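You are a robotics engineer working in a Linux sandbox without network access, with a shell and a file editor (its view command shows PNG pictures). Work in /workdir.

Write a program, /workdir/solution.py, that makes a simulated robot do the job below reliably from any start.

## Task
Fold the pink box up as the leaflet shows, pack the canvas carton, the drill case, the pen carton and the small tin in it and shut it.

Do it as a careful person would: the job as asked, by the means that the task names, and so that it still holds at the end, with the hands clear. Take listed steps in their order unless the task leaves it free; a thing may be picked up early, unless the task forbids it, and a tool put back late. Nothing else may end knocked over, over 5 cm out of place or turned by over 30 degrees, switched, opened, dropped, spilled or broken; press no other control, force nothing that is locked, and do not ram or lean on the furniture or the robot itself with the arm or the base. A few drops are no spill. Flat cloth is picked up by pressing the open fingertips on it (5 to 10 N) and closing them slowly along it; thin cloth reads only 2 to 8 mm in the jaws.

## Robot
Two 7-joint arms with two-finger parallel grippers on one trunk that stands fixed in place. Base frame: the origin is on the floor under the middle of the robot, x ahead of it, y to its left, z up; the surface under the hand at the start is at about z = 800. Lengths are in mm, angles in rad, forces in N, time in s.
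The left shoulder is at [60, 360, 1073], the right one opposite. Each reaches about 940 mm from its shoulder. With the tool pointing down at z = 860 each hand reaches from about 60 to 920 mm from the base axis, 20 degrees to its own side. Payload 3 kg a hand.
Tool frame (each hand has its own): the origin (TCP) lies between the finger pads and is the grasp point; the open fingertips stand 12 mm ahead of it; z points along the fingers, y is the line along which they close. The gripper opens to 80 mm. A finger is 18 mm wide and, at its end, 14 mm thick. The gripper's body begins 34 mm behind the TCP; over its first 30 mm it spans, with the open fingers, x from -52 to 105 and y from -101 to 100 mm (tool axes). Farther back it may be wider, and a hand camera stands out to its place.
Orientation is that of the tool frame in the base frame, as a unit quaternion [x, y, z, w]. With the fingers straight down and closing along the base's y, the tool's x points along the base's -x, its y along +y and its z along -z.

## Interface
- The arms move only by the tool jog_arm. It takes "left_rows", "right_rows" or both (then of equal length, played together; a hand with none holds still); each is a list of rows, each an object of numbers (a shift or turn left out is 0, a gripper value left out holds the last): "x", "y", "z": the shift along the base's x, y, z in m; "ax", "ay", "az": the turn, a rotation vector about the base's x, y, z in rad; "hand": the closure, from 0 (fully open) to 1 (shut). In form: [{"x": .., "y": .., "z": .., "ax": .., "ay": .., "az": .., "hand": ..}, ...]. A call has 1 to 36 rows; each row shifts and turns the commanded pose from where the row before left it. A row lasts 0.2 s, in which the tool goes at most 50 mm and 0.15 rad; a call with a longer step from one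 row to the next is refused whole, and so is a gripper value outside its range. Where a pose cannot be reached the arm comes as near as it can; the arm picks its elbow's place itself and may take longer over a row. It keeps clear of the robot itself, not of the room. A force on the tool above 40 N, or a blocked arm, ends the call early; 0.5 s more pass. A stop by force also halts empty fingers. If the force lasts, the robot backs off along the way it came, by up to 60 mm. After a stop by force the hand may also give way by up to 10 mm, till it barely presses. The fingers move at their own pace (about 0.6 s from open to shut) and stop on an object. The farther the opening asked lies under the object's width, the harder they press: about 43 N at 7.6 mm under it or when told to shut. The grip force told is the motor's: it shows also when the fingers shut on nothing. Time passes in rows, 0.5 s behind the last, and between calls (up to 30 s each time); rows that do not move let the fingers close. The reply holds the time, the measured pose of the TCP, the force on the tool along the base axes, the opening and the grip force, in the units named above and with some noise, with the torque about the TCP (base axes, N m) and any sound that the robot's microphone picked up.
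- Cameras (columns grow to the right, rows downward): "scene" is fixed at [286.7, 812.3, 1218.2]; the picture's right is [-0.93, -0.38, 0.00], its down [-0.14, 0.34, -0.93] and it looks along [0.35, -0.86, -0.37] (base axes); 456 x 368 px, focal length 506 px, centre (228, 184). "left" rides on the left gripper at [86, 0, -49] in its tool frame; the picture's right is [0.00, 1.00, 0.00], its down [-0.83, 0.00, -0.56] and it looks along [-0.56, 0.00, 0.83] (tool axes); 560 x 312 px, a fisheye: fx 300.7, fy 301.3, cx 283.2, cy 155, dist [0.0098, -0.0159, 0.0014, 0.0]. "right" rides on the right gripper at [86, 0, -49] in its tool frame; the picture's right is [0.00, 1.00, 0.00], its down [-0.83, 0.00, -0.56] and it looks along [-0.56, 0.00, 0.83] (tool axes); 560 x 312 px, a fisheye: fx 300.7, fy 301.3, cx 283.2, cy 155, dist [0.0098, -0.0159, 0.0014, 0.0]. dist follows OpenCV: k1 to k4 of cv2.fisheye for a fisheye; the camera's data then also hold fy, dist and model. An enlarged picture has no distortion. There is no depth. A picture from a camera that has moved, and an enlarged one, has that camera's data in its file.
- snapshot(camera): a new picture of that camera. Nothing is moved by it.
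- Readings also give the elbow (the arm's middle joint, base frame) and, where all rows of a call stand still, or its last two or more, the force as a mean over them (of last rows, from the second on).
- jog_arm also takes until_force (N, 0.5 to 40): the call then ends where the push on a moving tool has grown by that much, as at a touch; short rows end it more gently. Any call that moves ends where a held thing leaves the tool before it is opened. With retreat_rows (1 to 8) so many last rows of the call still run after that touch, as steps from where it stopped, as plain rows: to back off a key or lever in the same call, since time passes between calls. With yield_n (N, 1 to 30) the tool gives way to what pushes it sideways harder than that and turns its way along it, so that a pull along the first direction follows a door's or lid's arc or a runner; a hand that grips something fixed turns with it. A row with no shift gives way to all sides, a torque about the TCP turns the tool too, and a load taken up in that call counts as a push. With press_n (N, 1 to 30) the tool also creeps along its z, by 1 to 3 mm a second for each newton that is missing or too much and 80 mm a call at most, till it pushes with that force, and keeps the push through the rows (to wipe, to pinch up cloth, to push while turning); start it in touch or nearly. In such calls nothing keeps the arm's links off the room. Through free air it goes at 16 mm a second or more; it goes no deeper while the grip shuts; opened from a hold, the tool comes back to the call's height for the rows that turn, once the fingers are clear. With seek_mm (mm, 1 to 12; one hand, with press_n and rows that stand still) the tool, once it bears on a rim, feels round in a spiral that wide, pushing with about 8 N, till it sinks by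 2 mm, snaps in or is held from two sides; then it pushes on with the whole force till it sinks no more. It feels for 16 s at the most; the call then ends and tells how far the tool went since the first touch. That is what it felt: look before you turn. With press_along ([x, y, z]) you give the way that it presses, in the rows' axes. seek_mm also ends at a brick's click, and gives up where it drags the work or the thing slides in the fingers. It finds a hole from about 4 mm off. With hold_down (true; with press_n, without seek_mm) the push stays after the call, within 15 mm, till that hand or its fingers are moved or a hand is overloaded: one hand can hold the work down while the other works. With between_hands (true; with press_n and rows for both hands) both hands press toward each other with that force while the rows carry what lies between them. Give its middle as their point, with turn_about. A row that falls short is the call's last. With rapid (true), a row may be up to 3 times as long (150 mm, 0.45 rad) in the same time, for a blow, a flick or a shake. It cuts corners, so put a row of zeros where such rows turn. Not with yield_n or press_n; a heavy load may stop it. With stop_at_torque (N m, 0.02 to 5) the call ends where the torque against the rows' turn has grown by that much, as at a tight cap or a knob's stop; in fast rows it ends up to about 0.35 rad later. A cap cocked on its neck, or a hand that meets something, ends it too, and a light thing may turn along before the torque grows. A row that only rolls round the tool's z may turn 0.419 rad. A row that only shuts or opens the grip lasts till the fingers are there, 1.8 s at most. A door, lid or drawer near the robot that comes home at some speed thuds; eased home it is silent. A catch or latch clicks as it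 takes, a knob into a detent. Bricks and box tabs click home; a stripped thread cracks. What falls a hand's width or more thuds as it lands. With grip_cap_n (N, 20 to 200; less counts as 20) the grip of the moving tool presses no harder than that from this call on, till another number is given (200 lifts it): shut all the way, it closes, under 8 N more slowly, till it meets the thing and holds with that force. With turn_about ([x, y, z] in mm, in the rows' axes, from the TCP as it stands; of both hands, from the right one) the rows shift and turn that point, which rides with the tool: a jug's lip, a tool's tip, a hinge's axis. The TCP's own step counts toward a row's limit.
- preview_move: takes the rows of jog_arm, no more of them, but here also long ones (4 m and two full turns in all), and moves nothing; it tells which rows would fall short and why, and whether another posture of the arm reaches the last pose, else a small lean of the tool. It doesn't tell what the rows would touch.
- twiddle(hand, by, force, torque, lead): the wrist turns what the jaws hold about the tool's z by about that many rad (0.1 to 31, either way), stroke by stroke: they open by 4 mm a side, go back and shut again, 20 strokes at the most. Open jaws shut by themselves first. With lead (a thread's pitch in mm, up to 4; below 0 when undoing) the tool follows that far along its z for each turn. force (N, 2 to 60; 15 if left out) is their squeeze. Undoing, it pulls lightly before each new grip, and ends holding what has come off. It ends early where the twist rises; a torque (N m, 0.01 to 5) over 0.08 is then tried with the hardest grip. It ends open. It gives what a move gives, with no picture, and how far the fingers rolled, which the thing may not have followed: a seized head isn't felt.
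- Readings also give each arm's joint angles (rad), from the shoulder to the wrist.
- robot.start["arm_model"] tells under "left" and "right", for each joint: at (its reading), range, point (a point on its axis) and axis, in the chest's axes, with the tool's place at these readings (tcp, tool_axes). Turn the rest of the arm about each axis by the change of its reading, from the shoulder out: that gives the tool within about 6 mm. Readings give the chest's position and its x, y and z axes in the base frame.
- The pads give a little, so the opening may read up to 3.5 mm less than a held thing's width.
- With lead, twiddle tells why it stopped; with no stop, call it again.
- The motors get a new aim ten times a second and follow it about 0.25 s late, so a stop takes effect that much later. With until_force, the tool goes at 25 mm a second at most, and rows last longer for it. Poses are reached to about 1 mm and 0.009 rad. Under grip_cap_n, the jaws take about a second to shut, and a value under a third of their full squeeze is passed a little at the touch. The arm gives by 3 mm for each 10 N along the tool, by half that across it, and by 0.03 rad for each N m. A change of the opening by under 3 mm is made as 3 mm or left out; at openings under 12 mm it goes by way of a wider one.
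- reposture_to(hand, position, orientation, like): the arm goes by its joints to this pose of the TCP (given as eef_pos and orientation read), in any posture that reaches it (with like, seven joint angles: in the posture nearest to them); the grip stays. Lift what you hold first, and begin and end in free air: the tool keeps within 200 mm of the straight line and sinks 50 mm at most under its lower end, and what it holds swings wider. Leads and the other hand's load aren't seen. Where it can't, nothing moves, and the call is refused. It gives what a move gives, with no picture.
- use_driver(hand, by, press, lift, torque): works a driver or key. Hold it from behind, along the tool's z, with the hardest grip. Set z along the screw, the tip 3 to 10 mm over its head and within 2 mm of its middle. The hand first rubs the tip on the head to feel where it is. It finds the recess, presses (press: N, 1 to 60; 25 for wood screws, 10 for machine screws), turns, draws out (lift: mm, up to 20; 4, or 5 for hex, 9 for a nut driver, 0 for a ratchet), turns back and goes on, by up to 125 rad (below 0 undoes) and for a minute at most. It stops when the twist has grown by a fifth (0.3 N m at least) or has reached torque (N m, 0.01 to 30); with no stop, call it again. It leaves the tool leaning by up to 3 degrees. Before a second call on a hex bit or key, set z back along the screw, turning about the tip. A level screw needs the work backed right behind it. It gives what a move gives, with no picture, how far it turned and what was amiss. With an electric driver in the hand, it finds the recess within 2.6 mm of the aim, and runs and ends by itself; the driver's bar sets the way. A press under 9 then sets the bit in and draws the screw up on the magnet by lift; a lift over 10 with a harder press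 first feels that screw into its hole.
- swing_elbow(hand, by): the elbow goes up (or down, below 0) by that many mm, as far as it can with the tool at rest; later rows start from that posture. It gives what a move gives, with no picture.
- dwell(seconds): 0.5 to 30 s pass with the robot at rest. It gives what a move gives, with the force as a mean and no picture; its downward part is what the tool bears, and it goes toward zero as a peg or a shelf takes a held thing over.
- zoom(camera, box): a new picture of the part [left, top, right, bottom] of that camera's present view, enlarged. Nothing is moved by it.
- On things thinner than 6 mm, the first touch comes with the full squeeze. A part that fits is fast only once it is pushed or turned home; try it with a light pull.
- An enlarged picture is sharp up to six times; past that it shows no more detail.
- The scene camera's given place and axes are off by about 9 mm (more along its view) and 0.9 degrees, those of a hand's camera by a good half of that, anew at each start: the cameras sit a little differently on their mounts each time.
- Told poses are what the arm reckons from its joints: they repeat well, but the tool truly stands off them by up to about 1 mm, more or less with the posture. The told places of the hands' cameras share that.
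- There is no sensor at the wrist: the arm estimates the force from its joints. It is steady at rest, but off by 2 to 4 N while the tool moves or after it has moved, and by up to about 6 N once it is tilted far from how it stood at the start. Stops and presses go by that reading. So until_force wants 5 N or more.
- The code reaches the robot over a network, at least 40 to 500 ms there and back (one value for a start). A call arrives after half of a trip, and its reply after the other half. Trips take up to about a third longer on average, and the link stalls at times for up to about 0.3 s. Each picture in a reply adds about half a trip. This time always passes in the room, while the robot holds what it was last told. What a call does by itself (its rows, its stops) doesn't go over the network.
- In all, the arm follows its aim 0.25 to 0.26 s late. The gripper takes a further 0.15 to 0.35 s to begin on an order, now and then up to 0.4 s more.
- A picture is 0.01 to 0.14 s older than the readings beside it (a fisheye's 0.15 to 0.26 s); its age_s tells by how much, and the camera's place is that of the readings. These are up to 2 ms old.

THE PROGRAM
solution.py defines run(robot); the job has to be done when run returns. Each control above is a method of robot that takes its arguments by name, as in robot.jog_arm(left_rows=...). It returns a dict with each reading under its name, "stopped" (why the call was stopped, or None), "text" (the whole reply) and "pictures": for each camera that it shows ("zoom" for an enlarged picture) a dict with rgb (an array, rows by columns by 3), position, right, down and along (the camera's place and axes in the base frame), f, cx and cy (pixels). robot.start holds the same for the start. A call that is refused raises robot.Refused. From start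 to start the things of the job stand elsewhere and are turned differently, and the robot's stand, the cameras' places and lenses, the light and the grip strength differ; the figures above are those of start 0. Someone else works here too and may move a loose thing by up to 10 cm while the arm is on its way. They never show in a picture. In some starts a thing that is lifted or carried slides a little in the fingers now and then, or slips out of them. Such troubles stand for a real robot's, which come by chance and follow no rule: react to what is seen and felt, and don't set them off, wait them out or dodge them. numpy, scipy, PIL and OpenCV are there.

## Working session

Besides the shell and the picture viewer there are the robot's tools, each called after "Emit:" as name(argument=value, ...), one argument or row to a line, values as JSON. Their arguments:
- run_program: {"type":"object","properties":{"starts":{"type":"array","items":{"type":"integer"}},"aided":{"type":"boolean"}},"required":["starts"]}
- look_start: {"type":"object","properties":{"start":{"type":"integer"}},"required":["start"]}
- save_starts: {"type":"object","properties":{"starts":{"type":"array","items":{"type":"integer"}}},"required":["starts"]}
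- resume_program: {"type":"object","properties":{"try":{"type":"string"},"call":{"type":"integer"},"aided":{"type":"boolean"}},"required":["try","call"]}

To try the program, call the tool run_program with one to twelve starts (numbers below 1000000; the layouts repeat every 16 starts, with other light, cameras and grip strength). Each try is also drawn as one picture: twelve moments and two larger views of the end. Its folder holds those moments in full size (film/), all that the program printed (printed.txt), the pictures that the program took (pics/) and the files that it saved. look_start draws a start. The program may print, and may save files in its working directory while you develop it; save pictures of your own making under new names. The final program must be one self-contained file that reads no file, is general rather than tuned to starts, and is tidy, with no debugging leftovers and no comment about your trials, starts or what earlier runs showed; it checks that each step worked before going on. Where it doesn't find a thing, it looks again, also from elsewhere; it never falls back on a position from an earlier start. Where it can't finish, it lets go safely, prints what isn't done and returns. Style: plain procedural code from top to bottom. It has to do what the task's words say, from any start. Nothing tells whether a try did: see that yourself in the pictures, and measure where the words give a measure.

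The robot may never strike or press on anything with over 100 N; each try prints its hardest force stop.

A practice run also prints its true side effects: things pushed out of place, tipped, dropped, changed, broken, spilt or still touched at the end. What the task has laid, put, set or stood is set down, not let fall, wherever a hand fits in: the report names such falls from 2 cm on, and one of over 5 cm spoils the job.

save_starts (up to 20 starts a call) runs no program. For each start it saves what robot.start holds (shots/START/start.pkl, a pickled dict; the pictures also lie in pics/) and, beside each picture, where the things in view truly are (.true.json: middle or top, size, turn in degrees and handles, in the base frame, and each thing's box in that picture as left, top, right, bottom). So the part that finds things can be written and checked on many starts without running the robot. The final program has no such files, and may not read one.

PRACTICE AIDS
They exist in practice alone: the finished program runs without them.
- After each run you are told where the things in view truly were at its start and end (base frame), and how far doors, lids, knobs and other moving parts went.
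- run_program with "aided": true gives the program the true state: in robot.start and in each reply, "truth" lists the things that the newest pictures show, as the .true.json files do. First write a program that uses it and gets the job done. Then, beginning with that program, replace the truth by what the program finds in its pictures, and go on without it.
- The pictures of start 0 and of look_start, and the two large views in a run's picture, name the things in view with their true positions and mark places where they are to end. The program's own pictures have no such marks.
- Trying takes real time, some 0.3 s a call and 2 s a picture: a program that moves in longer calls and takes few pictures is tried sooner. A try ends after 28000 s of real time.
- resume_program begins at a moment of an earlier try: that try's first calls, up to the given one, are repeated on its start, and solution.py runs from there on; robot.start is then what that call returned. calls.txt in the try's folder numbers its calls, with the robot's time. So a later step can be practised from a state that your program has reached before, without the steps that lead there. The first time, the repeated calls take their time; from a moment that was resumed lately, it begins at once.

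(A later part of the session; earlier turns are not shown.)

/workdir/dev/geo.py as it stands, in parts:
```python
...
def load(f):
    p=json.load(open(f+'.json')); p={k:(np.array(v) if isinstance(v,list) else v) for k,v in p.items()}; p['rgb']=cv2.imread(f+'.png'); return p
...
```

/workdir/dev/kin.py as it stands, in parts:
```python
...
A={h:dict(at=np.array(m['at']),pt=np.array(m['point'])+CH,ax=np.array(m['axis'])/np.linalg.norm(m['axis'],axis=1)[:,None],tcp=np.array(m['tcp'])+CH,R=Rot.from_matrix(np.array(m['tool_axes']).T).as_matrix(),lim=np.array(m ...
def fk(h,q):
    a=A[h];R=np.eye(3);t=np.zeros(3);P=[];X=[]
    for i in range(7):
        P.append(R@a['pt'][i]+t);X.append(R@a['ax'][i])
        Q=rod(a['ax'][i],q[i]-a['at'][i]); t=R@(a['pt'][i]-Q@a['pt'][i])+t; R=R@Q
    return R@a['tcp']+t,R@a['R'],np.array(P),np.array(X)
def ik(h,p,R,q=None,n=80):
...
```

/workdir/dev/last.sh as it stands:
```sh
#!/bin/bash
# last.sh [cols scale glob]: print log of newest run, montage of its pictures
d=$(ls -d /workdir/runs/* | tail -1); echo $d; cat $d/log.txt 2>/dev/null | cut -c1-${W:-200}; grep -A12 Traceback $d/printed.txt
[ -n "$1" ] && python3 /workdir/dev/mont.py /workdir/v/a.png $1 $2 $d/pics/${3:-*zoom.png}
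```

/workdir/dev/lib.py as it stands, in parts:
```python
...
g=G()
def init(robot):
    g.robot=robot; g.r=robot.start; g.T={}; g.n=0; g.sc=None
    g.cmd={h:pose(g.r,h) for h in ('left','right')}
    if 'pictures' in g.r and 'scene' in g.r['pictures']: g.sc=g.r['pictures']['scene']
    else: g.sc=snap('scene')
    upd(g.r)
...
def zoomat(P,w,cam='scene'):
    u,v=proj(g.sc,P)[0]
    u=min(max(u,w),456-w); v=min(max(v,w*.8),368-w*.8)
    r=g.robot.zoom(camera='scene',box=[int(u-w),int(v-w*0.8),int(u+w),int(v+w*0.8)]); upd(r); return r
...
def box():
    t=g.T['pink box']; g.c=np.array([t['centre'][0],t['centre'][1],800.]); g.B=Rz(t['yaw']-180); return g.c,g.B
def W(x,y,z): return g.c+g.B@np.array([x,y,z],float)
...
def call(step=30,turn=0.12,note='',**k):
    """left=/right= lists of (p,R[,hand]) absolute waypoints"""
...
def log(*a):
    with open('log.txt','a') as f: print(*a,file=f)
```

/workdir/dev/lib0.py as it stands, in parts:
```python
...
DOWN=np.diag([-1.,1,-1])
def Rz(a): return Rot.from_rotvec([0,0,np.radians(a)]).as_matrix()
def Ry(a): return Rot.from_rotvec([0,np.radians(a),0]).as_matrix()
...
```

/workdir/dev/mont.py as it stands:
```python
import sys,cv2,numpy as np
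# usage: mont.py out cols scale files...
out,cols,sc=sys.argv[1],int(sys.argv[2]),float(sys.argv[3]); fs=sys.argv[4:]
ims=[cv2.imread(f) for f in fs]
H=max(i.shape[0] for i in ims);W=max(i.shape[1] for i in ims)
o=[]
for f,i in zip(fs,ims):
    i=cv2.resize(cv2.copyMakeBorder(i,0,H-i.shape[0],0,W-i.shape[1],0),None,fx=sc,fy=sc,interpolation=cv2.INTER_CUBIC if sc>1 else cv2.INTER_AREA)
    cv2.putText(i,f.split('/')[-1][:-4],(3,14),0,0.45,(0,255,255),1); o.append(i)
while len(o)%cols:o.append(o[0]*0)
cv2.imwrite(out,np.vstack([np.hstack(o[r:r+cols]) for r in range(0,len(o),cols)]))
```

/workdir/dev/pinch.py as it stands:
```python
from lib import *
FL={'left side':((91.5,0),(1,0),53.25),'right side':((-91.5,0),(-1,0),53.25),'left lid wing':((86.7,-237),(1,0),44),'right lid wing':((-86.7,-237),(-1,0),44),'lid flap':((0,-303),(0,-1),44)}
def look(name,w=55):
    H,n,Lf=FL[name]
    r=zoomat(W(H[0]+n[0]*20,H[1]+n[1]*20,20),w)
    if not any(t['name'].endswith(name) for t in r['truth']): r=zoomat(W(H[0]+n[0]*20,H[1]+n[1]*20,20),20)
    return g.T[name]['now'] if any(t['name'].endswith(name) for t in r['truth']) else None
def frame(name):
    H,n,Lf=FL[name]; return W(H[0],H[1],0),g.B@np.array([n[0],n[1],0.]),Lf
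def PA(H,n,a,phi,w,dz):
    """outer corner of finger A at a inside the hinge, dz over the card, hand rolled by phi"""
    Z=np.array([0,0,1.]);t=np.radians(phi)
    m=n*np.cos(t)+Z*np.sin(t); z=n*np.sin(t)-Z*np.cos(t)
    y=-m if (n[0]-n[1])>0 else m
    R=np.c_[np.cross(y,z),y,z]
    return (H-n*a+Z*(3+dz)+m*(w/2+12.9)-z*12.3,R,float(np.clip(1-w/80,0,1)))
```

View /workdir/start0/pics/000_scene.png

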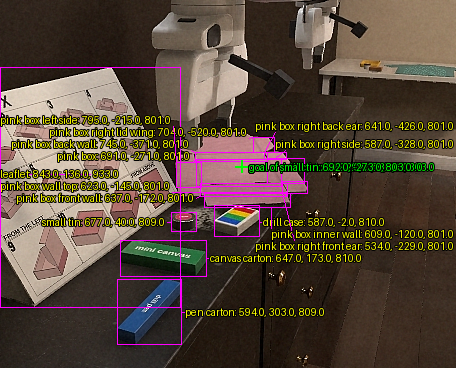

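```bash
cd /workdir && ls -lt v | head -30; ls runs/014_start13 runs/014_start13/film; cat runs/014_start13/log.txt | cut -c1-200; ls pics
```

```text
total 14360
-rw-r--r-- 1 agent agent  844806 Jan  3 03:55 a.png
-rw-r--r-- 1 agent agent    5436 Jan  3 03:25 o.txt
-rw-r--r-- 1 agent agent 1412380 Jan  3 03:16 b.png
-rw-r--r-- 1 agent agent 4250437 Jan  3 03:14 all_l.png
-rw-r--r-- 1 agent agent 4169779 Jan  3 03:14 all_s.png
-rw-r--r-- 1 agent agent 4006928 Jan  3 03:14 all_r.png
runs/014_start13:
calls.txt
film
film.png
log.txt
pics
printed.txt
solution.py

runs/014_start13/film:
00_0s.png
01_6s.png
02_6s.png
03_14s.png
04_20s.png
05_20s.png
06_28s.png
07_28s.png
08_35s.png
09_41s.png
10_41s.png
11_45s.png
 r [111.8  -0.6  20.3] err [ 0.3 -0.6  0.7] 0.2 F [-0.5  1.9  4.5] w 80.0
 r [105.8  -0.3  15.5] err [ 1.3 -0.1  1.4] 0.5 F [2.5 1.8 5.4] w 80.0
 r [105.9  -0.4  13.8] err [ 1.9 -0.2 15.9] 0.0 F [-9.7  0.4 32.1] w 80.0
 r [104.5  -0.1  21.5] err [16.2  1.6  2.3] 21.4 F [0.4 3.3 2. ] w 74.2 stops so far: 1, the hardest at 44 N stopped in row 6 (right hand): the force on the tool passed its limit at 44 N (the readings
@ left side 0.6 2.2 [648.0, -291.0, 801.0]
 r [103.6  -0.8  82.2] err [-0.1 -0.9 -2.1] 0.4 F [-0.3  2.1  1.4] w 80.0 stops so far: 1, the hardest at 44 N
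@ rest 0.6 [647.0, -292.0, 801.0]
 r [  96.8 -237.4   18.6] err [-0.6 -0.4 -1. ] 0.3 F [0.6 2.8 2.3] w 80.0 stops so far: 1, the hardest at 44 N
 r [  92.1 -236.9   15.2] err [1.7 0.3 1.1] 1.0 F [5.1 3.9 6.4] w 80.0 stops so far: 1, the hardest at 44 N
 r [  92.3 -237.2   13.8] err [ 2.3  0.1 15.9] 0.3 F [-3.7  4.1 29.8] w 79.9 stops so far: 1, the hardest at 44 N
 r [  82.5 -237.2   29.5] err [ 4.7  0.4 13.9] 0.3 F [ 8.1  5.9 25.9] w 65.2 stops so far: 1, the hardest at 44 N
@ left lid wing 1.0 0.0 [645.0, -292.0, 802.0]
 r [  89.9 -237.6   82.3] err [ 0.2 -0.6 -2. ] 0.3 F [0.3 2.1 1.1] w 79.9 stops so far: 1, the hardest at 44 N
@ rest 1.0 [640.0, -293.0, 802.0]
 r [   0.1 -314.    18.5] err [ 0.1 -0.3 -1.1] 0.4 F [-2.5  2.   2.3] w 79.9 stops so far: 1, the hardest at 44 N
 r [  -0.4 -310.    15.2] err [-0.1 -3.3  1.1] 1.1 F [-2.2 -3.9  7.6] w 80.0 stops so far: 1, the hardest at 44 N
 r [   0.3 -309.3   13.8] err [ 0.6 -3.  10.9] 0.3 F [-7.4 -0.2 24.3] w 79.7 stops so far: 1, the hardest at 44 N
 r [   1.4 -297.2   30.4] err [ 1.8 -3.   9.8] 0.8 F [ 0.2 -3.2 22.3] w 67.9 stops so far: 1, the hardest at 44 N
@ lid flap 42.6 1.9 [641.0, -290.0, 802.0]
 r [  -0.5 -306.5   81.9] err [-0.5 -0.5 -2.4] 0.3 F [-1.9  1.8  2.5] w 79.7 stops so far: 1, the hardest at 44 N
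@ rest 17.4 [639.0, -286.0, 802.0]
```

```bash
cd /workdir && ls runs/002_start9/pics runs/003_start9/pics; cat shots/13/pics/000_scene.true.json | head -c 3000
```

```text
runs/002_start9/pics:
000_left.json
000_left.png
000_right.json
000_right.png
000_scene.json
000_scene.png
001_zoom.json
001_zoom.png
002_zoom.json
002_zoom.png
003_zoom.json
003_zoom.png
004_zoom.json
004_zoom.png
005_zoom.json
005_zoom.png

runs/003_start9/pics:
000_left.json
000_left.png
000_right.json
000_right.png
000_scene.json
000_scene.png
002_zoom.json
002_zoom.png
003_zoom.json
003_zoom.png
004_zoom.json
004_zoom.png
007_right.json
007_right.png
009_right.json
009_right.png
011_right.json
011_right.png
014_zoom.json
014_zoom.png
015_zoom.json
015_zoom.png
017_zoom.json
017_zoom.png
018_zoom.json
018_zoom.png
{"time_s": 0.0, "things": [{"name": "pink box", "centre": [660.0, -290.0, 801.0], "size": [183.0, 173.0, 3.0], "yaw": -174.0, "tilt": 0, "foot_top_z": [800.0, 803.0], "box": [189, 202, 296, 257]}, {"name": "canvas carton", "centre": [636.0, 262.0, 810.0], "size": [130.0, 45.0, 20.0], "yaw": 89.0, "tilt": 0, "foot_top_z": [800.0, 820.0], "box": [101, 154, 134, 173]}, {"name": "pink box inside", "top": [660.0, -291.0, 803.0], "size": [156.0, 136.0], "yaw": -174.0}, {"name": "drill case", "centre": [639.0, -19.0, 810.0], "size": [85.0, 52.0, 20.0], "yaw": -80.0, "tilt": 0, "foot_top_z": [800.0, 820.0], "box": [151, 181, 186, 200]}, {"name": "pen carton", "centre": [564.0, 200.0, 809.0], "size": [125.0, 26.0, 18.0], "yaw": 103.0, "tilt": 0, "foot_top_z": [800.0, 818.0], "box": [88, 167, 123, 184]}, {"name": "small tin", "centre": [653.0, 150.0, 809.0], "size": [45.0, 45.0, 19.0], "yaw": 172.0, "tilt": 0, "foot_top_z": [800.0, 819.0], "box": [132, 166, 148, 177]}, {"name": "pink box right side",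 "centre": [542.0, -302.0, 801.0], "moves": "turns", "axis": [-0.11, 0.99, 0.0], "pivot": [569.0, -299.0, 801.0], "now": 0.0, "shut_open": [90.0, 0.0], "box": [172, 229, 246, 267]}, {"name": "pink box front wall", "centre": [648.0, -177.0, 801.0], "moves": "turns", "axis": [0.99, 0.11, 0.0], "pivot": [651.0, -203.0, 801.0], "now": -0.0, "shut_open": [90.0, 0.0], "box": [173, 196, 240, 229]}, {"name": "pink box back wall", "centre": [672.0, -402.0, 801.0], "moves": "turns", "axis": [-0.99, -0.11, 0.0], "pivot": [669.0, -376.0, 801.0], "now": -0.0, "shut_open": [90.0, 0.0], "box": [247, 224, 316, 267]}, {"name": "pink box right front ear", "centre": [531.0, -190.0, 801.0], "handles": [[532.0, -167.0, 801.0]], "moves": "turns", "axis": [0.99, 0.11, 0.0], "pivot": [533.0, -219.0, 801.0], "now": -0.0, "shut_open": [90.0, 0.0], "box": [159, 221, 188, 237]}, {"name": "pink box right back ear", "centre": [554.0, -414.0, 801.0], "handles": [[561.0, -436.0, 801.0]], "moves": "turns", "axis": [-0.99, -0.11, 0.0], "pivot": [550.0, -385.0, 801.0], "now": 0.0, "shut_open": [90.0, 0.0], "box": [230, 256, 268, 277]}, {"name": "pink box wall top", "centre": [645.0, -147.0, 801.0], "moves": "turns", "axis": [0.99, 0.11, 0.0], "pivot": [645.0, -151.0, 801.0], "now": -0.0, "shut_open": [90.0, 0.0], "box": [173, 196, 223, 221]}, {"name": "pink box left side", "centre": [777.0, -277.0, 801.0], "moves": "turns", "axis": [0.11, -0.99, 0.0], "pivot": [751.0, -280.0, 801.0], "now": 0.0, "shut_open": [90.0, 0.0], "box": [241, 196, 307, 223]}, {"name": "pink box inner wall", "centre": [642.0, -118.0, 801.0], "handles": [[640.0, -100.0, 801.0]], "moves": "turns", "axis": [0.99, 0.11, 0.0], "pivot": [644.0, -144.0, 801.0], "now": -0.0, "shut_open": [90.0, 0.0], "box": [160, 191, 222, 220]}, {"name":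 "pink box left front ear", "centre": [765.0, -165.0, 801.0], "handles": [[752.0, -144.0, 801.0]], "moves": "turns", "axis": [0.99, 0.11, 0.0], "pivot": [769.0, -194.0, 801.0], "now": -0.0, "shut
```

View /workdir/runs/014_start13/film/09_41s.png

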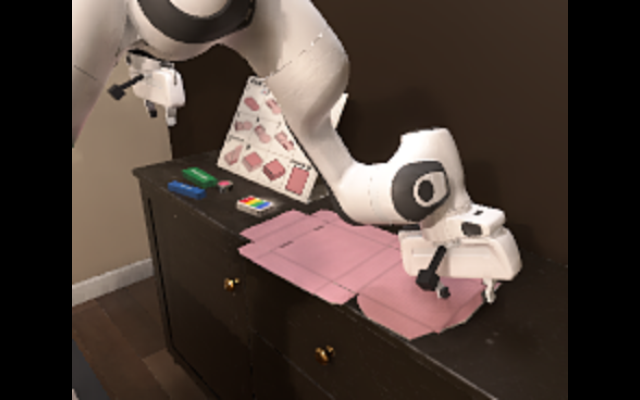

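```bash
cd /workdir && python3 dev/mont.py v/a.png 3 0.8 runs/002_start9/pics/00[1-5]_zoom.png && python3 -c "
import cv2;print(cv2.imread('v/a.png').shape)"
```

```text
(588, 1095, 3)
```

View /workdir/v/a.png

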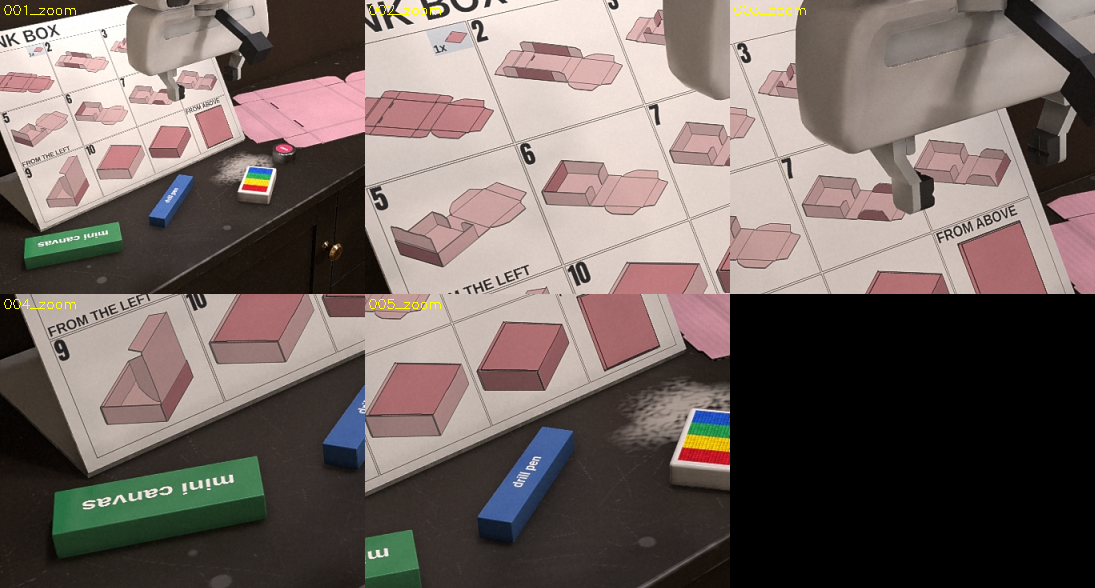

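```bash
cd /workdir && cat > dev/lay.py <<'E'
import json,glob,numpy as np,pickle
def things(s):
    T={}
    for f in glob.glob(f'/workdir/shots/{s}/pics/*.true.json'):
        for t in json.load(open(f))['things']: T[t['name']]=t
    return T
if __name__=='__main__':
  for s in range(16):
    T=things(s); o=f'{s:2d}'
    for n in ('pink box','leaflet','canvas carton','drill case','pen carton','small tin'):
        t=T.get(n); o+= f" | {t['centre'][0]:.0f},{t['centre'][1]:.0f},{(t['yaw']%360-180) if n=='pink box' else t['yaw']:.0f}" if t else ' | -'
    print(o)
  print(things(0)['leaflet'])
  for n,t in things(13).items():
    if 'handles' in t: print(n,t['handles'],t['shut_open'])
E
python3 dev/lay.py; cat dev/maps.py | head -40
```

```text
 0 | 691,-271,28 | 843,136,-92 | 647,173,-176 | 587,-2,80 | 594,303,90 | 677,40,26
 1 | 608,-318,-2 | 794,140,-90 | 652,211,92 | 635,-43,165 | 535,45,-108 | 540,157,18
 2 | 642,-243,-20 | 775,206,-88 | 583,284,29 | 590,70,-97 | 523,51,-84 | 567,177,-8
 3 | 617,-297,25 | 779,135,-91 | 631,244,95 | 614,-17,87 | 512,146,-74 | 594,124,-153
 4 | 702,-402,7 | 894,90,-90 | 720,170,-93 | 734,14,-87 | 642,65,-85 | 650,-81,101
 5 | 632,-310,-29 | 794,145,-89 | 592,259,-65 | 601,8,-174 | 510,-56,-81 | 564,127,-22
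 6 | 691,-343,11 | 794,147,-90 | 623,249,102 | 591,-86,-158 | 511,146,-94 | 607,16,-122
 7 | 677,-290,15 | 800,185,-90 | 631,155,85 | 538,24,75 | 552,236,96 | 651,6,42
 8 | 688,-333,-33 | 831,106,-85 | 631,258,152 | 645,-43,134 | 576,110,-86 | 651,65,-171
 9 | 748,-290,-16 | 844,140,-90 | 675,334,64 | 607,35,-55 | 671,164,-59 | 649,-76,2
10 | 669,-291,-6 | 776,133,-89 | 578,303,-166 | 604,-19,5 | 578,126,-68 | 508,-63,-57
11 | 735,-335,-9 | 788,117,-90 | 545,248,107 | 601,-94,-124 | 607,36,-5 | 617,119,-156
12 | 722,-386,-19 | - | 631,98,-94 | 602,-116,44 | 546,186,119 | 549,16,-154
13 | 660,-290,6 | - | 636,262,89 | 639,-19,-80 | 564,200,103 | 653,150,172
14 | 692,-353,-20 | 794,136,-91 | 629,250,89 | 542,27,-104 | 657,-50,-88 | 545,156,-130
15 | 713,-335,-29 | 794,140,-90 | 634,257,97 | 595,-97,164 | 540,200,-75 | 581,63,61
{'name': 'leaflet', 'centre': [843.0, 136.0, 933.0], 'size': [420.0, 193.0, 265.0], 'yaw': -92.0, 'tilt': 0, 'foot_top_z': [800.0, 1065.0], 'box': [73, 196, 392, 346]}
pink box right front ear [[532.0, -167.0, 801.0]] [90.0, 0.0]
pink box right back ear [[561.0, -436.0, 801.0]] [90.0, 0.0]
pink box inner wall [[640.0, -100.0, 801.0]] [90.0, 0.0]
pink box left front ear [[752.0, -144.0, 801.0]] [90.0, 0.0]
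pink box left back ear [[781.0, -413.0, 801.0]] [90.0, 0.0]
import pickle,numpy as np,cv2,sys
sys.path.insert(0,'dev')
from lib0 import *
out=[]
for i in range(16):
    s=pickle.load(open(f'shots/{i}/start.pkl','rb'))
    Y,X=np.meshgrid(np.arange(450,-900,-3.),np.arange(1080,380,-3.))
    P=np.c_[X.ravel(),Y.ravel(),800+0*X.ravel()]
    im=None
    for c in ['scene']:
        p=s['pictures'][c]
        uv=proj(p,P).astype(np.float32).reshape(*X.shape,2)
        a=cv2.remap(p['rgb'][...,::-1].copy(),uv[...,0],uv[...,1],cv2.INTER_LINEAR)
        im=a
    im=(255*(im/255.)**0.55).astype(np.uint8)
    for x in range(400,1100,100): cv2.line(im,(0,(1080-x)//3),(12,(1080-x)//3),(0,255,255)); cv2.putText(im,str(x),(12,(1080-x)//3+4),0,.35,(0,255,255))
    for y in range(-800,500,200): cv2.putText(im,'|'+str(y),((450-y)//3,230),0,.35,(0,255,255))
    cv2.circle(im,((450-360)//3,(1080-60)//3),805//3,(0,255,0));cv2.circle(im,((450+360)//3,(1080-60)//3),805//3,(255,255,0))
    cv2.putText(im,str(i),(400,20),0,.7,(0,255,255),2)
    out.append(im)
cv2.imwrite('v/a.png',np.vstack([np.hstack(out[r*4:r*4+4]) for r in range(4)]))
```

```bash
cd /workdir
cat > solution.py <<'E'
import sys; sys.path.insert(0,'/workdir/dev')
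from pinch import *
FL['inner wall']=((0,146.3),(0,1),51.7)
def att(name,press,lead,dw,nrow,cap=None,ph=27):
    H,n,Lf=frame(name); a=92.9-Lf
    call(right=[PA(H,n,a-6,-2,80,40),PA(H,n,a-6,-2,80,6)],step=40,turn=.15,note='#')
    call(right=[PA(H,n,a-6,-2,80,2),PA(H,n,a+1,-2,80,2),PA(H,n,a+2,-1.5,80,-press)],step=5,note='#')
    way=[]; w=80
    for k in range(lead):
        w-=dw; way.append(PA(H,n,a+2-(80-w)*.5,-1,w,-press))
    for k in range(1,nrow+1):
        w-=dw; f=-1+(ph+1)*k/nrow
        th=np.arcsin(min(1,(w+12.9)*np.sin(np.radians(f))/Lf)); aa=(w+12.9)*np.cos(np.radians(f))-Lf*np.cos(th)+3
        way.append(PA(H,n,aa,f,w,-press))
    o={'rapid':True} if ph/nrow>8.4 else {}
    call(right=way,step=150 if o else 50,turn=.45 if o else .15,**o); mx=look(name); st=g.r['stopped']
    call(right=[PA(H,n,aa,ph,w,4),PA(H,n,aa,ph,w,20),PA(H,n,aa-10,ph,80,30),PA(H,n,aa-10,0,80,70)],step=20,turn=.15,note='#')
    c0=g.c.copy(); rest=look(name); zoomat(W(0,0,0),30); box()
    log('@',name,(press,lead,dw,nrow),'max',mx,'rest',rest,'moved',(g.c-c0)[:2],'STOP' if st else '')
    return rest or 0
def run(robot):
    init(robot); box()
    V=[(11,1,6,4),(11,1,6,2),(11,1,4,4),(11,1,10,1),(8,1,6,4)]; i=0
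    for name in ('left side','right side','left lid wing','right lid wing','lid flap'):
        for t in range(3):
            r=att(name,*V[i%len(V)]); i+=1
            if r>3: break
E
```

```text
(no output)
```

Emit:
run_program(
  starts=[13],
  aided=true,
)

```text
start 13: the program ran to its end; ended at 129 s after 98 calls; force stops 5, the hardest at 55 N; side effects: none; picture: runs/015_start13/film.png
truly, at the start (base frame, mm): pink box middle [660.0, -290.0, 801.0], turned -174.0 degrees; canvas carton middle [636.0, 262.0, 810.0], turned 89.0 degrees; pink box inside top [660.0, -291.0, 803.0], turned -174.0 degrees; drill case middle [639.0, -19.0, 810.0], turned -80.0 degrees; pen carton middle [564.0, 200.0, 809.0], turned 103.0 degrees; small tin middle [653.0, 150.0, 809.0], turned 172.0 degrees; pink box right side middle [542.0, -302.0, 801.0], turned to 0.0 degrees (shut 90.0, open 0.0); pink box front wall middle [648.0, -177.0, 801.0], turned to -0.0 degrees (shut 90.0, open 0.0); pink box back wall middle [672.0, -402.0, 801.0], turned to -0.0 degrees (shut 90.0, open 0.0); pink box right front ear middle [531.0, -190.0, 801.0], turned to -0.0 degrees (shut 90.0, open 0.0); pink box right back ear middle [554.0, -414.0, 801.0], turned to 0.0 degrees (shut 90.0, open 0.0); pink box wall top middle [645.0, -147.0, 801.0], turned to -0.0 degrees (shut 90.0, open 0.0); pink box left side middle [777.0, -277.0, 801.0], turned to 0.0 degrees (shut 90.0, open 0.0); pink box inner wall middle [642.0, -118.0, 801.0], turned to -0.0 degrees (shut 90.0, open 0.0); pink box left front ear middle [765.0, -165.0, 801.0], turned to -0.0 degrees (shut 90.0, open 0.0); pink box left back ear middle [789.0, -389.0, 801.0], turned to 0.0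 degrees (shut 90.0, open 0.0)
truly, at the end (base frame, mm): pink box middle [696.0, -266.0, 802.0], turned -173.0 degrees; canvas carton middle [636.0, 262.0, 810.0], turned 89.0 degrees; pink box inside top [697.0, -267.0, 803.0], turned -173.0 degrees; drill case middle [639.0, -19.0, 810.0], turned -80.0 degrees; pen carton middle [564.0, 200.0, 809.0], turned 103.0 degrees; small tin middle [653.0, 150.0, 809.0], turned 172.0 degrees; pink box lid flap middle [735.0, -588.0, 803.0], turned to 4.4 degrees (shut 90.0, open 0.0); pink box lid middle [722.0, -486.0, 801.0], turned to 0.0 degrees (shut 90.0, open 0.0); pink box right lid wing middle [616.0, -502.0, 802.0], turned to 1.2 degrees (shut 90.0, open 0.0); pink box left lid wing middle [830.0, -476.0, 802.0], turned to 2.7 degrees (shut 90.0, open 0.0); pink box back wall middle [710.0, -378.0, 802.0], turned to -0.0 degrees (shut 90.0, open 0.0); pink box right back ear middle [592.0, -391.0, 802.0], turned to 0.0 degrees (shut 90.0, open 0.0); pink box left back ear middle [827.0, -364.0, 802.0], turned to 0.1 degrees (shut 90.0, open 0.0); top sideboard drawer middle [671.0, -400.0, 630.0], slid to 0.0 (shut 0.0, open 308.0); pink box right side middle [579.0, -280.0, 802.0], turned to 0.1 degrees (shut 90.0, open 0.0); pink box left side middle [814.0, -252.0, 802.0], turned to 0.6 degrees (shut 90.0, open 0.0)
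truly, parts that move: pink box right side turns from 90 (shut) to 0 (open) degrees: 0 at the start, 0 to 0.1 on the way, 0.1 at the end; pink box front wall turns from 90 (shut) to 0 (open) degrees: -0 at the start, -0 to 0.2 on the way, 0.1 at the end; pink box back wall turns from 90 (shut) to 0 (open) degrees: -0 at the start, -0.1 to -0 on the way, -0 at the end; pink box right front ear turns from 90 (shut) to 0 (open) degrees: -0 at the start, -0 to 0.4 on the way, 0.3 at the end; pink box right back ear turns from 90 (shut) to 0 (open) degrees: 0 at the start, 0 to 0 on the way, 0 at the end; pink box wall top turns from 90 (shut) to 0 (open) degrees: -0 at the start, -0 to -0 on the way, -0 at the end; pink box left side turns from 90 (shut) to 0 (open) degrees: 0 at the start, 0 to 1.1 on the way, 0.6 at the end; pink box inner wall turns from 90 (shut) to 0 (open) degrees: -0 at the start, -0 to -0 on the way, -0 at the end
```

```bash
cd /workdir && W=150 dev/last.sh | grep -v '^#'
```

```text
/workdir/runs/015_start13
 r [104.6   0.7  29.4] err [-1.   0.6  9.2] 0.8 F [-3.9 -0.8 19. ] w 49.3
@ left side (11, 1, 6, 4) max 1.1 rest 1.1 moved [12.  2.] 
 r [96.9  1.  32.5] err [0.6 1.  9.6] 0.3 F [-0.5  3.6 19.2] w 61.3
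@ left side (11, 1, 6, 2) max 0.2 rest 0.2 moved [10.  1.] 
 r [96.8  0.5 31.7] err [-1.1  0.4  9.3] 0.6 F [-3.3 -0.2 16.4] w 59.0
@ left side (11, 1, 4, 4) max 0.8 rest 0.8 moved [2. 0.] 
 r [-99.   -0.6  18.9] err [-1.  -0.7 -3.5] 22.5 F [1.1 0.9 3.5] w 63.8 stops so far: 1, the hardest at 55 N stopped in row 3 (right hand): the force 
@ right side (11, 1, 10, 1) max 0.1 rest 0.1 moved [19.  1.] STOP
 r [-102.5    0.    14. ] err [ 3.1  0.3 -9.2] 28.9 F [-0.9  2.1  3.5] w 79.3 stops so far: 2, the hardest at 55 N stopped in row 2 (right hand): the 
@ right side (8, 1, 6, 4) max 0.1 rest 0.1 moved [-2.  1.] STOP
 r [-98.5  -1.   28.7] err [ 7.1 -0.3  8.5] 1.7 F [ 6.3  3.7 21. ] w 49.8 stops so far: 3, the hardest at 55 N
@ right side (11, 1, 6, 4) max 0.1 rest 0.1 moved [-7. -2.] 
 r [  81.3 -237.9   32.6] err [ 2.9 -0.6  9.7] 0.6 F [ 2.9  4.9 15.6] w 60.7 stops so far: 3, the hardest at 55 N
@ left lid wing (11, 1, 6, 2) max 1.4 rest 1.4 moved [0. 0.] 
 r [  81.5 -237.6   31.8] err [ 1.2 -0.5  9.4] 0.7 F [ 0.   4.9 15.3] w 59.3 stops so far: 3, the hardest at 55 N
@ left lid wing (11, 1, 4, 4) max 1.3 rest 1.3 moved [3. 1.] 
 r [  81.  -237.5   31.7] err [ 0.7 -0.5  9.3] 0.6 F [-0.4  1.7 16.4] w 59.2 stops so far: 3, the hardest at 55 N
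@ left lid wing (11, 1, 10, 1) max 2.7 rest 2.7 moved [-4.  2.] 
 r [ -89.1 -238.3   14.4] err [ 0.3 -1.3 -8.8] 28.6 F [0.9 2.7 1. ] w 67.9 stops so far: 4, the hardest at 55 N stopped in row 3 (right hand): the for
@ right lid wing (8, 1, 6, 4) max 0.6 rest 0.6 moved [4. 2.] STOP
 r [ -82.5 -237.1   29.1] err [6.8 0.4 8.9] 1.4 F [ 3.9  0.9 21.1] w 49.4 stops so far: 4, the hardest at 55 N
@ right lid wing (11, 1, 6, 4) max 1.1 rest 1.1 moved [-8. -1.] 
 r [ -85.8 -238.4   14.9] err [-7.3 -1.9 -8. ] 27.7 F [-0.5  0.6  2. ] w 75.4 stops so far: 5, the hardest at 55 N stopped in row 3 (right hand): the 
@ right lid wing (11, 1, 6, 2) max 1.2 rest 1.2 moved [10.  0.] STOP
 r [   1.3 -297.1   31.2] err [ 1.3 -0.2  8.8] 1.2 F [-4.8  1.1 18.4] w 59.2 stops so far: 5, the hardest at 55 N
@ lid flap (11, 1, 4, 4) max 2.2 rest 2.2 moved [-1.  7.] 
 r [   2.1 -295.5   31.5] err [2.  1.4 9.1] 1.1 F [-4.4  2.6 19.9] w 59.2 stops so far: 5, the hardest at 55 N
@ lid flap (11, 1, 10, 1) max 4.4 rest 4.4 moved [-2. 10.] 
```

```bash
cd /workdir
cat > solution.py <<'E'
import sys; sys.path.insert(0,'/workdir/dev')
from pinch import *
def state():
    c0,B0=g.c.copy(),g.B.copy(); zoomat(W(0,0,0),30); box()
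    return (g.c-c0)[:2], round(np.degrees(np.arctan2((g.B@B0.T)[1,0],(g.B@B0.T)[0,0])),1)
def drag(P,R,d,yaw,press,hand,step,z=15.3):
    p=W(P[0],P[1],z); U=np.array([0,0,1.])
    call(right=[(p+40*U,R,hand),(p+3*U,R)],note='#'); call(right=[(p-press*U,R)],step=5,note='#')
    q=p-press*U+np.array([d[0],d[1],0.])
    call(right=[(q,Rz(yaw)@R)],step=step,turn=.1)
    call(right=[(q+(press+30)*U,Rz(yaw)@R)],step=15,note='#')
    log('@',P,d,yaw,press,hand,step,'->',*state())
def run(robot):
    init(robot); box()
    drag((0,-60),DOWN,(60,0),0,5,0,15)
    drag((0,-60),DOWN,(-60,0),0,5,0,40)
    drag((0,-60),DOWN,(60,0),0,10,0,15)
    drag((0,-60),DOWN,(-60,0),0,3,1,15)
    drag((0,-60),Ry(-20)@DOWN,(60,0),0,5,0,15,z=17.5)
    drag((0,-60),Ry(-20)@DOWN,(-60,0),0,5,0,15,z=17.5)
    drag((0,-60),DOWN,(0,0),20,5,0,15)
    drag((0,-113),Rz(90)@DOWN,(0,0),-20,5,0,15)
    drag((0,-450),DOWN,(40,0),0,6,0,10,z=12.3)
    drag((0,-450),Ry(-20)@DOWN,(40,0),0,6,0,10,z=14.5)
E
```

```text
(no output)
```

Emit:
run_program(
  starts=[13],
  aided=true,
)

```text
start 13: the program ran to its end; ended at 66 s after 50 calls; force stops 2, the hardest at 40 N; side effects: none; picture: runs/016_start13/film.png
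truly, at the start (base frame, mm): pink box middle [660.0, -290.0, 801.0], turned -174.0 degrees; canvas carton middle [636.0, 262.0, 810.0], turned 89.0 degrees; pink box inside top [660.0, -291.0, 803.0], turned -174.0 degrees; drill case middle [639.0, -19.0, 810.0], turned -80.0 degrees; pen carton middle [564.0, 200.0, 809.0], turned 103.0 degrees; small tin middle [653.0, 150.0, 809.0], turned 172.0 degrees; pink box right side middle [542.0, -302.0, 801.0], turned to 0.0 degrees (shut 90.0, open 0.0); pink box front wall middle [648.0, -177.0, 801.0], turned to -0.0 degrees (shut 90.0, open 0.0); pink box back wall middle [672.0, -402.0, 801.0], turned to -0.0 degrees (shut 90.0, open 0.0); pink box right front ear middle [531.0, -190.0, 801.0], turned to -0.0 degrees (shut 90.0, open 0.0); pink box right back ear middle [554.0, -414.0, 801.0], turned to 0.0 degrees (shut 90.0, open 0.0); pink box wall top middle [645.0, -147.0, 801.0], turned to -0.0 degrees (shut 90.0, open 0.0); pink box left side middle [777.0, -277.0, 801.0], turned to 0.0 degrees (shut 90.0, open 0.0); pink box inner wall middle [642.0, -118.0, 801.0], turned to -0.0 degrees (shut 90.0, open 0.0); pink box left front ear middle [765.0, -165.0, 801.0], turned to -0.0 degrees (shut 90.0, open 0.0); pink box left back ear middle [789.0, -389.0, 801.0], turned to 0.0 degrees (shut 90.0, open 0.0)
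truly, at the end (base frame, mm): pink box middle [706.0, -287.0, 802.0], turned -176.0 degrees; canvas carton middle [636.0, 262.0, 810.0], turned 89.0 degrees; pink box inside top [706.0, -289.0, 803.0], turned -176.0 degrees; drill case middle [639.0, -19.0, 810.0], turned -80.0 degrees; pen carton middle [564.0, 200.0, 809.0], turned 103.0 degrees; small tin middle [653.0, 150.0, 809.0], turned 172.0 degrees; pink box lid flap middle [727.0, -611.0, 802.0], turned to 0.0 degrees (shut 90.0, open 0.0); pink box lid middle [720.0, -508.0, 801.0], turned to 0.0 degrees (shut 90.0, open 0.0); pink box left lid wing middle [828.0, -504.0, 802.0], turned to 0.0 degrees (shut 90.0, open 0.0); pink box right lid wing middle [613.0, -518.0, 802.0], turned to 0.0 degrees (shut 90.0, open 0.0); pink box back wall middle [713.0, -400.0, 801.0], turned to 0.0 degrees (shut 90.0, open 0.0); pink box left back ear middle [831.0, -392.0, 802.0], turned to 0.0 degrees (shut 90.0, open 0.0); leaflet middle [845.0, 136.0, 933.0], turned -88.0 degrees; pink box right back ear middle [595.0, -407.0, 802.0], turned to 0.0 degrees (shut 90.0, open 0.0); pink box inner wall middle [695.0, -115.0, 802.0], turned to 0.0 degrees (shut 90.0, open 0.0); pink box right front ear middle [581.0, -182.0, 802.0], turned to 0.0 degrees (shut 90.0, open 0.0)
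truly, parts that move: pink box right side turns from 90 (shut) to 0 (open) degrees: 0 at the start, 0 to 0 on the way, 0 at the end; pink box front wall turns from 90 (shut) to 0 (open) degrees: -0 at the start, -0 to -0 on the way, 0 at the end; pink box back wall turns from 90 (shut) to 0 (open) degrees: -0 at the start, -0 to -0 on the way, 0 at the end; pink box right front ear turns from 90 (shut) to 0 (open) degrees: -0 at the start, -0 to -0 on the way, 0 at the end; pink box right back ear turns from 90 (shut) to 0 (open) degrees: 0 at the start, 0 to 0 on the way, 0 at the end; pink box wall top turns from 90 (shut) to 0 (open) degrees: -0 at the start, -0 to -0 on the way, 0 at the end; pink box left side turns from 90 (shut) to 0 (open) degrees: 0 at the start, 0 to 0.1 on the way, 0 at the end; pink box inner wall turns from 90 (shut) to 0 (open) degrees: -0 at the start, -0 to -0 on the way, 0 at the end
```

```bash
cd /workdir && W=150 dev/last.sh | grep -v '^#'
```

```text
/workdir/runs/016_start13
 r [ 59.9 -66.2  15.4] err [0.2 0.1 5.1] 0.0 F [-4.8  1.6 11.6] w 79.9
@ (0, -60) (60, 0) 0 5 0 15 -> [51.  0.] 0.0
 r [-56.9 -53.5  15.4] err [2.7 0.5 5.1] 0.5 F [1.4 3.7 7.4] w 80.0
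@ (0, -60) (-60, 0) 0 5 0 40 -> [-44.   0.] 0.0
 r [ 60.4 -66.3  15.2] err [0.7 0.1 9.9] 0.2 F [-6.8  2.4 19.1] w 79.9
@ (0, -60) (60, 0) 0 10 0 15 -> [57.  0.] 0.0
 r [-57.8 -53.8  15.2] err [1.8 0.1 2.9] 0.3 F [1.7 1.3 7.4] w 0.0
@ (0, -60) (-60, 0) 0 3 1 15 -> [-32.   0.] 0.0
 r [ 59.3 -66.4  17.4] err [-0.4 -0.1  4.9] 0.1 F [-4.5  1.2 11.3] w 79.4
@ (0, -60) (60, 0) 0 5 0 15 -> [54.  0.] 0.0
 r [-57.6 -53.7  17.6] err [2.  0.3 5.1] 0.6 F [1.1 1.5 8. ] w 79.4
@ (0, -60) (-60, 0) 0 5 0 15 -> [-45.   1.] 0.0
 r [  2.1 -59.4  15.3] err [2.  0.8 5. ] 0.6 F [ 0.2  4.  11. ] w 79.6
@ (0, -60) (0, 0) 20 5 0 15 -> [-4. -2.] 2.0
 r [   1.7 -113.8   15.1] err [ 1.8 -0.6  4.8] 0.4 F [-1.7  0.2 12.1] w 79.4
@ (0, -113) (0, 0) -20 5 0 15 -> [9. 4.] -4.0
 r [  25.3 -451.9   12.4] err [-14.6  -0.1   6.1] 0.2 F [-0.8  0.7  3.5] w 79.6 right hand out of reach, approached as far as the arm can: row 4 (row 
@ (0, -450) (40, 0) 0 6 0 10 -> [0. 0.] 0.0
 r [   0.3 -452.9   14.9] err [-39.5  -2.9   6.4] 0.1 F [0.6 2.  5.4] w 79.4 stops so far: 2, the hardest at 40 N stopped in row 2 (right hand): the f
@ (0, -450) (40, 0) 0 6 0 10 -> [0. 0.] 0.0
```

```bash
cd /workdir
cat > /tmp/t.py <<'E'
import sys; sys.path.insert(0,'/workdir/dev')
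from kin import *
np.set_printoptions(precision=2,suppress=True,linewidth=200)
print(A['right']['lim'].T); print(A['right']['pt']); print(A['right']['ax']); print(A['right']['tcp'], A['right']['at'])
for x in (400,460,520):
  for y in (-200,-300,-400):
    o=[]
    for az in (-30,0,30,60):
      q=None;last=None
      for a in range(0,61,5):
        R=Rz(az)@Ry(-a)@Rz(90)@DOWN
        q,e=ik('right',np.array([x,y,800.]),R,q,60)
        if e<2: last=(a,fk('right',q)[2][3].round(),q.copy())
        else: break
      o.append(f'az{az}: {last[0]} el{last[1]}')
    print(x,y,*o)
E
python3 /tmp/t.py
```

```text
[[-2.86 -1.73 -2.86  0.1  -2.86 -0.58 -3.65]
 [ 2.86  1.73  2.86  3.04  2.86  3.12  2.08]]
[[  60.  -360.  1073. ]
 [  60.  -360.  1073. ]
 [ -10.9 -362.7 1380.9]
 [  69.  -353.6 1399.4]
 [ 440.4 -314.9 1277.7]
 [ 440.4 -314.9 1277.7]
 [ 528.2 -306.1 1170.8]]
[[ 0.    0.    1.  ]
 [-0.04  1.    0.  ]
 [-0.22 -0.01  0.97]
 [-0.11  0.99 -0.02]
 [ 0.86  0.09 -0.5 ]
 [-0.1   1.   -0.  ]
 [ 0.   -0.   -1.  ]]
[ 528.3 -306.1 1070.8] [ 0.04 -0.23  0.07  2.32  0.02  1.04  0.1 ]
400 -200 az-30: 60 el[ 119. -177. 1337.] az0: 30 el[ 147. -161. 1317.] az30: 25 el[ 235. -303. 1343.] az60: 35 el[ 271. -490. 1285.]
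400 -300 az-30: 60 el[ -36.  -50. 1111.] az0: 20 el[ 211. -297. 1356.] az30: 25 el[ 238. -436. 1336.] az60: 60 el[  67. -680. 1140.]
400 -400 az-30: 25 el[ 231. -284. 1341.] az0: 20 el[ 215. -423. 1354.] az30: 35 el[ 129. -621. 1257.] az60: 60 el[  -6. -659. 1187.]
460 -200 az-30: 60 el[  -5.  -52. 1159.] az0: 30 el[ 176. -162. 1306.] az30: 25 el[ 247. -312. 1336.] az60: 60 el[ 240. -627. 1127.]
460 -300 az-30: 60 el[  36.  -36. 1106.] az0: 25 el[ 237. -290. 1339.] az30: 30 el[ 256. -453. 1317.] az60: 60 el[ 116. -676. 1135.]
460 -400 az-30: 30 el[ 247. -252. 1318.] az0: 25 el[ 241. -417. 1339.] az30: 45 el[ 139. -645. 1212.] az60: 60 el[  51. -670. 1177.]
520 -200 az-30: 60 el[  37.  -39. 1126.] az0: 35 el[ 204. -154. 1282.] az30: 30 el[ 275. -328. 1316.] az60: 60 el[ 251. -621. 1119.]
520 -300 az-30: 60 el[  91.  -36. 1101.] az0: 30 el[ 261. -283. 1319.] az30: 35 el[ 274. -468. 1295.] az60: 60 el[ 159. -666. 1132.]
520 -400 az-30: 35 el[ 262. -223. 1290.] az0: 30 el[ 267. -410. 1321.] az30: 60 el[ 121. -679. 1112.] az60: 60 el[ 105. -668. 1171.]
```

```bash
cd /workdir && cat >> dev/pinch.py <<'E'
U=np.array([0,0,1.])
def state():
    c0,B0=g.c.copy(),g.B.copy(); zoomat(W(0,0,0),30); box()
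    return (g.c-c0)[:2], round(np.degrees(np.arctan2((g.B@B0.T)[1,0],(g.B@B0.T)[0,0])),1)
def yaw(): return np.degrees(np.arctan2(g.B[1,0],g.B[0,0]))
def hv(w): return float(np.clip(1-w/80,0,1))
def twist(P,Q,d,dyaw,press=10,step=15,flip=0):
    P=np.array(P,float);Q=np.array(Q,float); m=(P+Q)/2; w=min(80,np.linalg.norm(Q-P)-13)
    a=(np.degrees(np.arctan2(*(Q-P)[::-1]))-90+yaw()+dyaw/2+90)%180-90-dyaw/2+flip
    R=Rz(a)@DOWN; p=W(m[0],m[1],15.3)
    call(right=[(p+40*U,R,hv(w)),(p+3*U,R)],note='#',step=45,turn=.15); call(right=[(p-press*U,R)],step=6,note='#')
    q=p-press*U+np.array([d[0],d[1],0.])
    call(right=[(q,Rz(dyaw)@R)],step=step,turn=.08)
    call(right=[(q+(press+30)*U,Rz(dyaw)@R)],step=15,note='#')
    s=state(); log('@',P,Q,d,dyaw,press,step,'->',*s,'junction err',(W(m[0],m[1],0)-q)[:2])
E
cat > solution.py <<'E'
import sys; sys.path.insert(0,'/workdir/dev')
from pinch import *
def run(robot):
    init(robot); box()
    twist((-88,-82),(-139,-133),(20,-20),15)
    twist((-140,-82),(-86,-143),(0,0),-15)
    twist((-85,-67),(-85,-160),(0,0),15)
    twist((-88,-85),(-88,-141),(0,0),-15)
    twist((-140,-83),(-88,-83),(0,0),15)
    twist((-140,-83),(-86,-143),(0,0),-15,press=6)
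    twist((-138,-83),(-86,-143),(0,-40),15,press=10)
E
```

```text
(no output)
```

Emit:
run_program(
  starts=[13],
  aided=true,
)

```text
start 13: the program ran to its end; ended at 50 s after 35 calls; force stops 0; side effects: none; picture: runs/017_start13/film.png
truly, at the start (base frame, mm): pink box middle [660.0, -290.0, 801.0], turned -174.0 degrees; canvas carton middle [636.0, 262.0, 810.0], turned 89.0 degrees; pink box inside top [660.0, -291.0, 803.0], turned -174.0 degrees; drill case middle [639.0, -19.0, 810.0], turned -80.0 degrees; pen carton middle [564.0, 200.0, 809.0], turned 103.0 degrees; small tin middle [653.0, 150.0, 809.0], turned 172.0 degrees; pink box right side middle [542.0, -302.0, 801.0], turned to 0.0 degrees (shut 90.0, open 0.0); pink box front wall middle [648.0, -177.0, 801.0], turned to -0.0 degrees (shut 90.0, open 0.0); pink box back wall middle [672.0, -402.0, 801.0], turned to -0.0 degrees (shut 90.0, open 0.0); pink box right front ear middle [531.0, -190.0, 801.0], turned to -0.0 degrees (shut 90.0, open 0.0); pink box right back ear middle [554.0, -414.0, 801.0], turned to 0.0 degrees (shut 90.0, open 0.0); pink box wall top middle [645.0, -147.0, 801.0], turned to -0.0 degrees (shut 90.0, open 0.0); pink box left side middle [777.0, -277.0, 801.0], turned to 0.0 degrees (shut 90.0, open 0.0); pink box inner wall middle [642.0, -118.0, 801.0], turned to -0.0 degrees (shut 90.0, open 0.0); pink box left front ear middle [765.0, -165.0, 801.0], turned to -0.0 degrees (shut 90.0, open 0.0); pink box left back ear middle [789.0, -389.0, 801.0], turned to 0.0 degrees (shut 90.0, open 0.0)
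truly, at the end (base frame, mm): pink box middle [677.0, -327.0, 802.0], turned -167.0 degrees; canvas carton middle [636.0, 262.0, 810.0], turned 89.0 degrees; pink box inside top [677.0, -329.0, 803.0], turned -167.0 degrees; drill case middle [639.0, -19.0, 810.0], turned -80.0 degrees; pen carton middle [564.0, 200.0, 809.0], turned 103.0 degrees; small tin middle [653.0, 150.0, 809.0], turned 172.0 degrees; pink box right back ear middle [587.0, -463.0, 802.0], turned to 0.0 degrees (shut 90.0, open 0.0); pink box right lid wing middle [622.0, -570.0, 802.0], turned to 0.0 degrees (shut 90.0, open 0.0); pink box back wall middle [702.0, -438.0, 802.0], turned to -0.0 degrees (shut 90.0, open 0.0); pink box right side middle [562.0, -354.0, 802.0], turned to 0.0 degrees (shut 90.0, open 0.0); pink box lid middle [726.0, -543.0, 801.0], turned to 0.0 degrees (shut 90.0, open 0.0); pink box left back ear middle [817.0, -411.0, 802.0], turned to 0.0 degrees (shut 90.0, open 0.0); pink box lid flap middle [749.0, -644.0, 802.0], turned to 0.0 degrees (shut 90.0, open 0.0); pink box right front ear middle [537.0, -244.0, 802.0], turned to 0.0 degrees (shut 90.0, open 0.0); top sideboard drawer middle [671.0, -400.0, 630.0], slid to 0.0 (shut 0.0, open 308.0); pink box left lid wing middle [832.0, -523.0, 802.0], turned to 0.0 degrees (shut 90.0, open 0.0)
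truly, parts that move: pink box right side turns from 90 (shut) to 0 (open) degrees: 0 at the start, 0 to 0 on the way, 0 at the end; pink box front wall turns from 90 (shut) to 0 (open) degrees: -0 at the start, -0 to -0 on the way, 0 at the end; pink box back wall turns from 90 (shut) to 0 (open) degrees: -0 at the start, -0 to -0 on the way, -0 at the end; pink box right front ear turns from 90 (shut) to 0 (open) degrees: -0 at the start, -0 to -0 on the way, 0 at the end; pink box right back ear turns from 90 (shut) to 0 (open) degrees: 0 at the start, 0 to 0.1 on the way, 0 at the end; pink box wall top turns from 90 (shut) to 0 (open) degrees: -0 at the start, -0 to -0 on the way, -0 at the end; pink box left side turns from 90 (shut) to 0 (open) degrees: 0 at the start, 0 to 0 on the way, 0 at the end; pink box inner wall turns from 90 (shut) to 0 (open) degrees: -0 at the start, -0 to -0 on the way, -0 at the end
```

```bash
cd /workdir && W=150 dev/last.sh | grep -v '^#'
```

```text
/workdir/runs/017_start13
 r [ -94.4 -127.4   15.2] err [1.  2.2 9.9] 0.3 F [-8.   8.5 22.9] w 59.0
@ [-88. -82.] [-139. -133.] (20, -20) 15 10 15 -> [-5.  2.] 11.0 junction err [-0.5  4.8]
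 r [-111.3 -113.8   15.1] err [ 2.  -0.8  9.8] 0.7 F [-2.6 -0.2 23. ] w 68.0
@ [-140.  -82.] [ -86. -143.] (0, 0) -15 10 15 -> [ 34. -23.] -14.0 junction err [ 2.2 -0.6]
 r [ -82.6 -113.    15.3] err [ 2.3  0.6 10. ] 0.9 F [-0.4  4.3 20.8] w 80.0
@ [-85. -67.] [ -85. -160.] (0, 0) 15 10 15 -> [-28.  15.] 13.0 junction err [0.5 0.3]
 r [ -85.9 -113.6   15.3] err [ 2.1 -0.  10. ] 0.3 F [-0.9  0.2 20.1] w 43.0
@ [-88. -85.] [ -88. -141.] (0, 0) -15 10 15 -> [ 30. -16.] -13.0 junction err [ 1.5 -0.6]
 r [-112.8  -82.3   15.1] err [1.2 0.8 9.8] 0.4 F [-0.3  1.8 24. ] w 39.1
@ [-140.  -83.] [-88. -83.] (0, 0) 15 10 15 -> [-18.  20.] 12.0 junction err [ 2.9 -0.8]
 r [-113.1 -113.1   15.3] err [-0.1 -0.1  6. ] 0.6 F [-3.   1.2 13.6] w 67.9
@ [-140.  -83.] [ -86. -143.] (0, 0) -15 6 15 -> [ 31. -22.] -13.0 junction err [ 1.9 -0.5]
 r [-111.8 -149.3   15.1] err [1.5 3.7 9.8] 0.1 F [ 1.2  8.4 21.3] w 65.3
@ [-138.  -83.] [ -86. -143.] (0, -40) 15 10 15 -> [-27. -13.] 11.0 junction err [-2.7  8.5]
```

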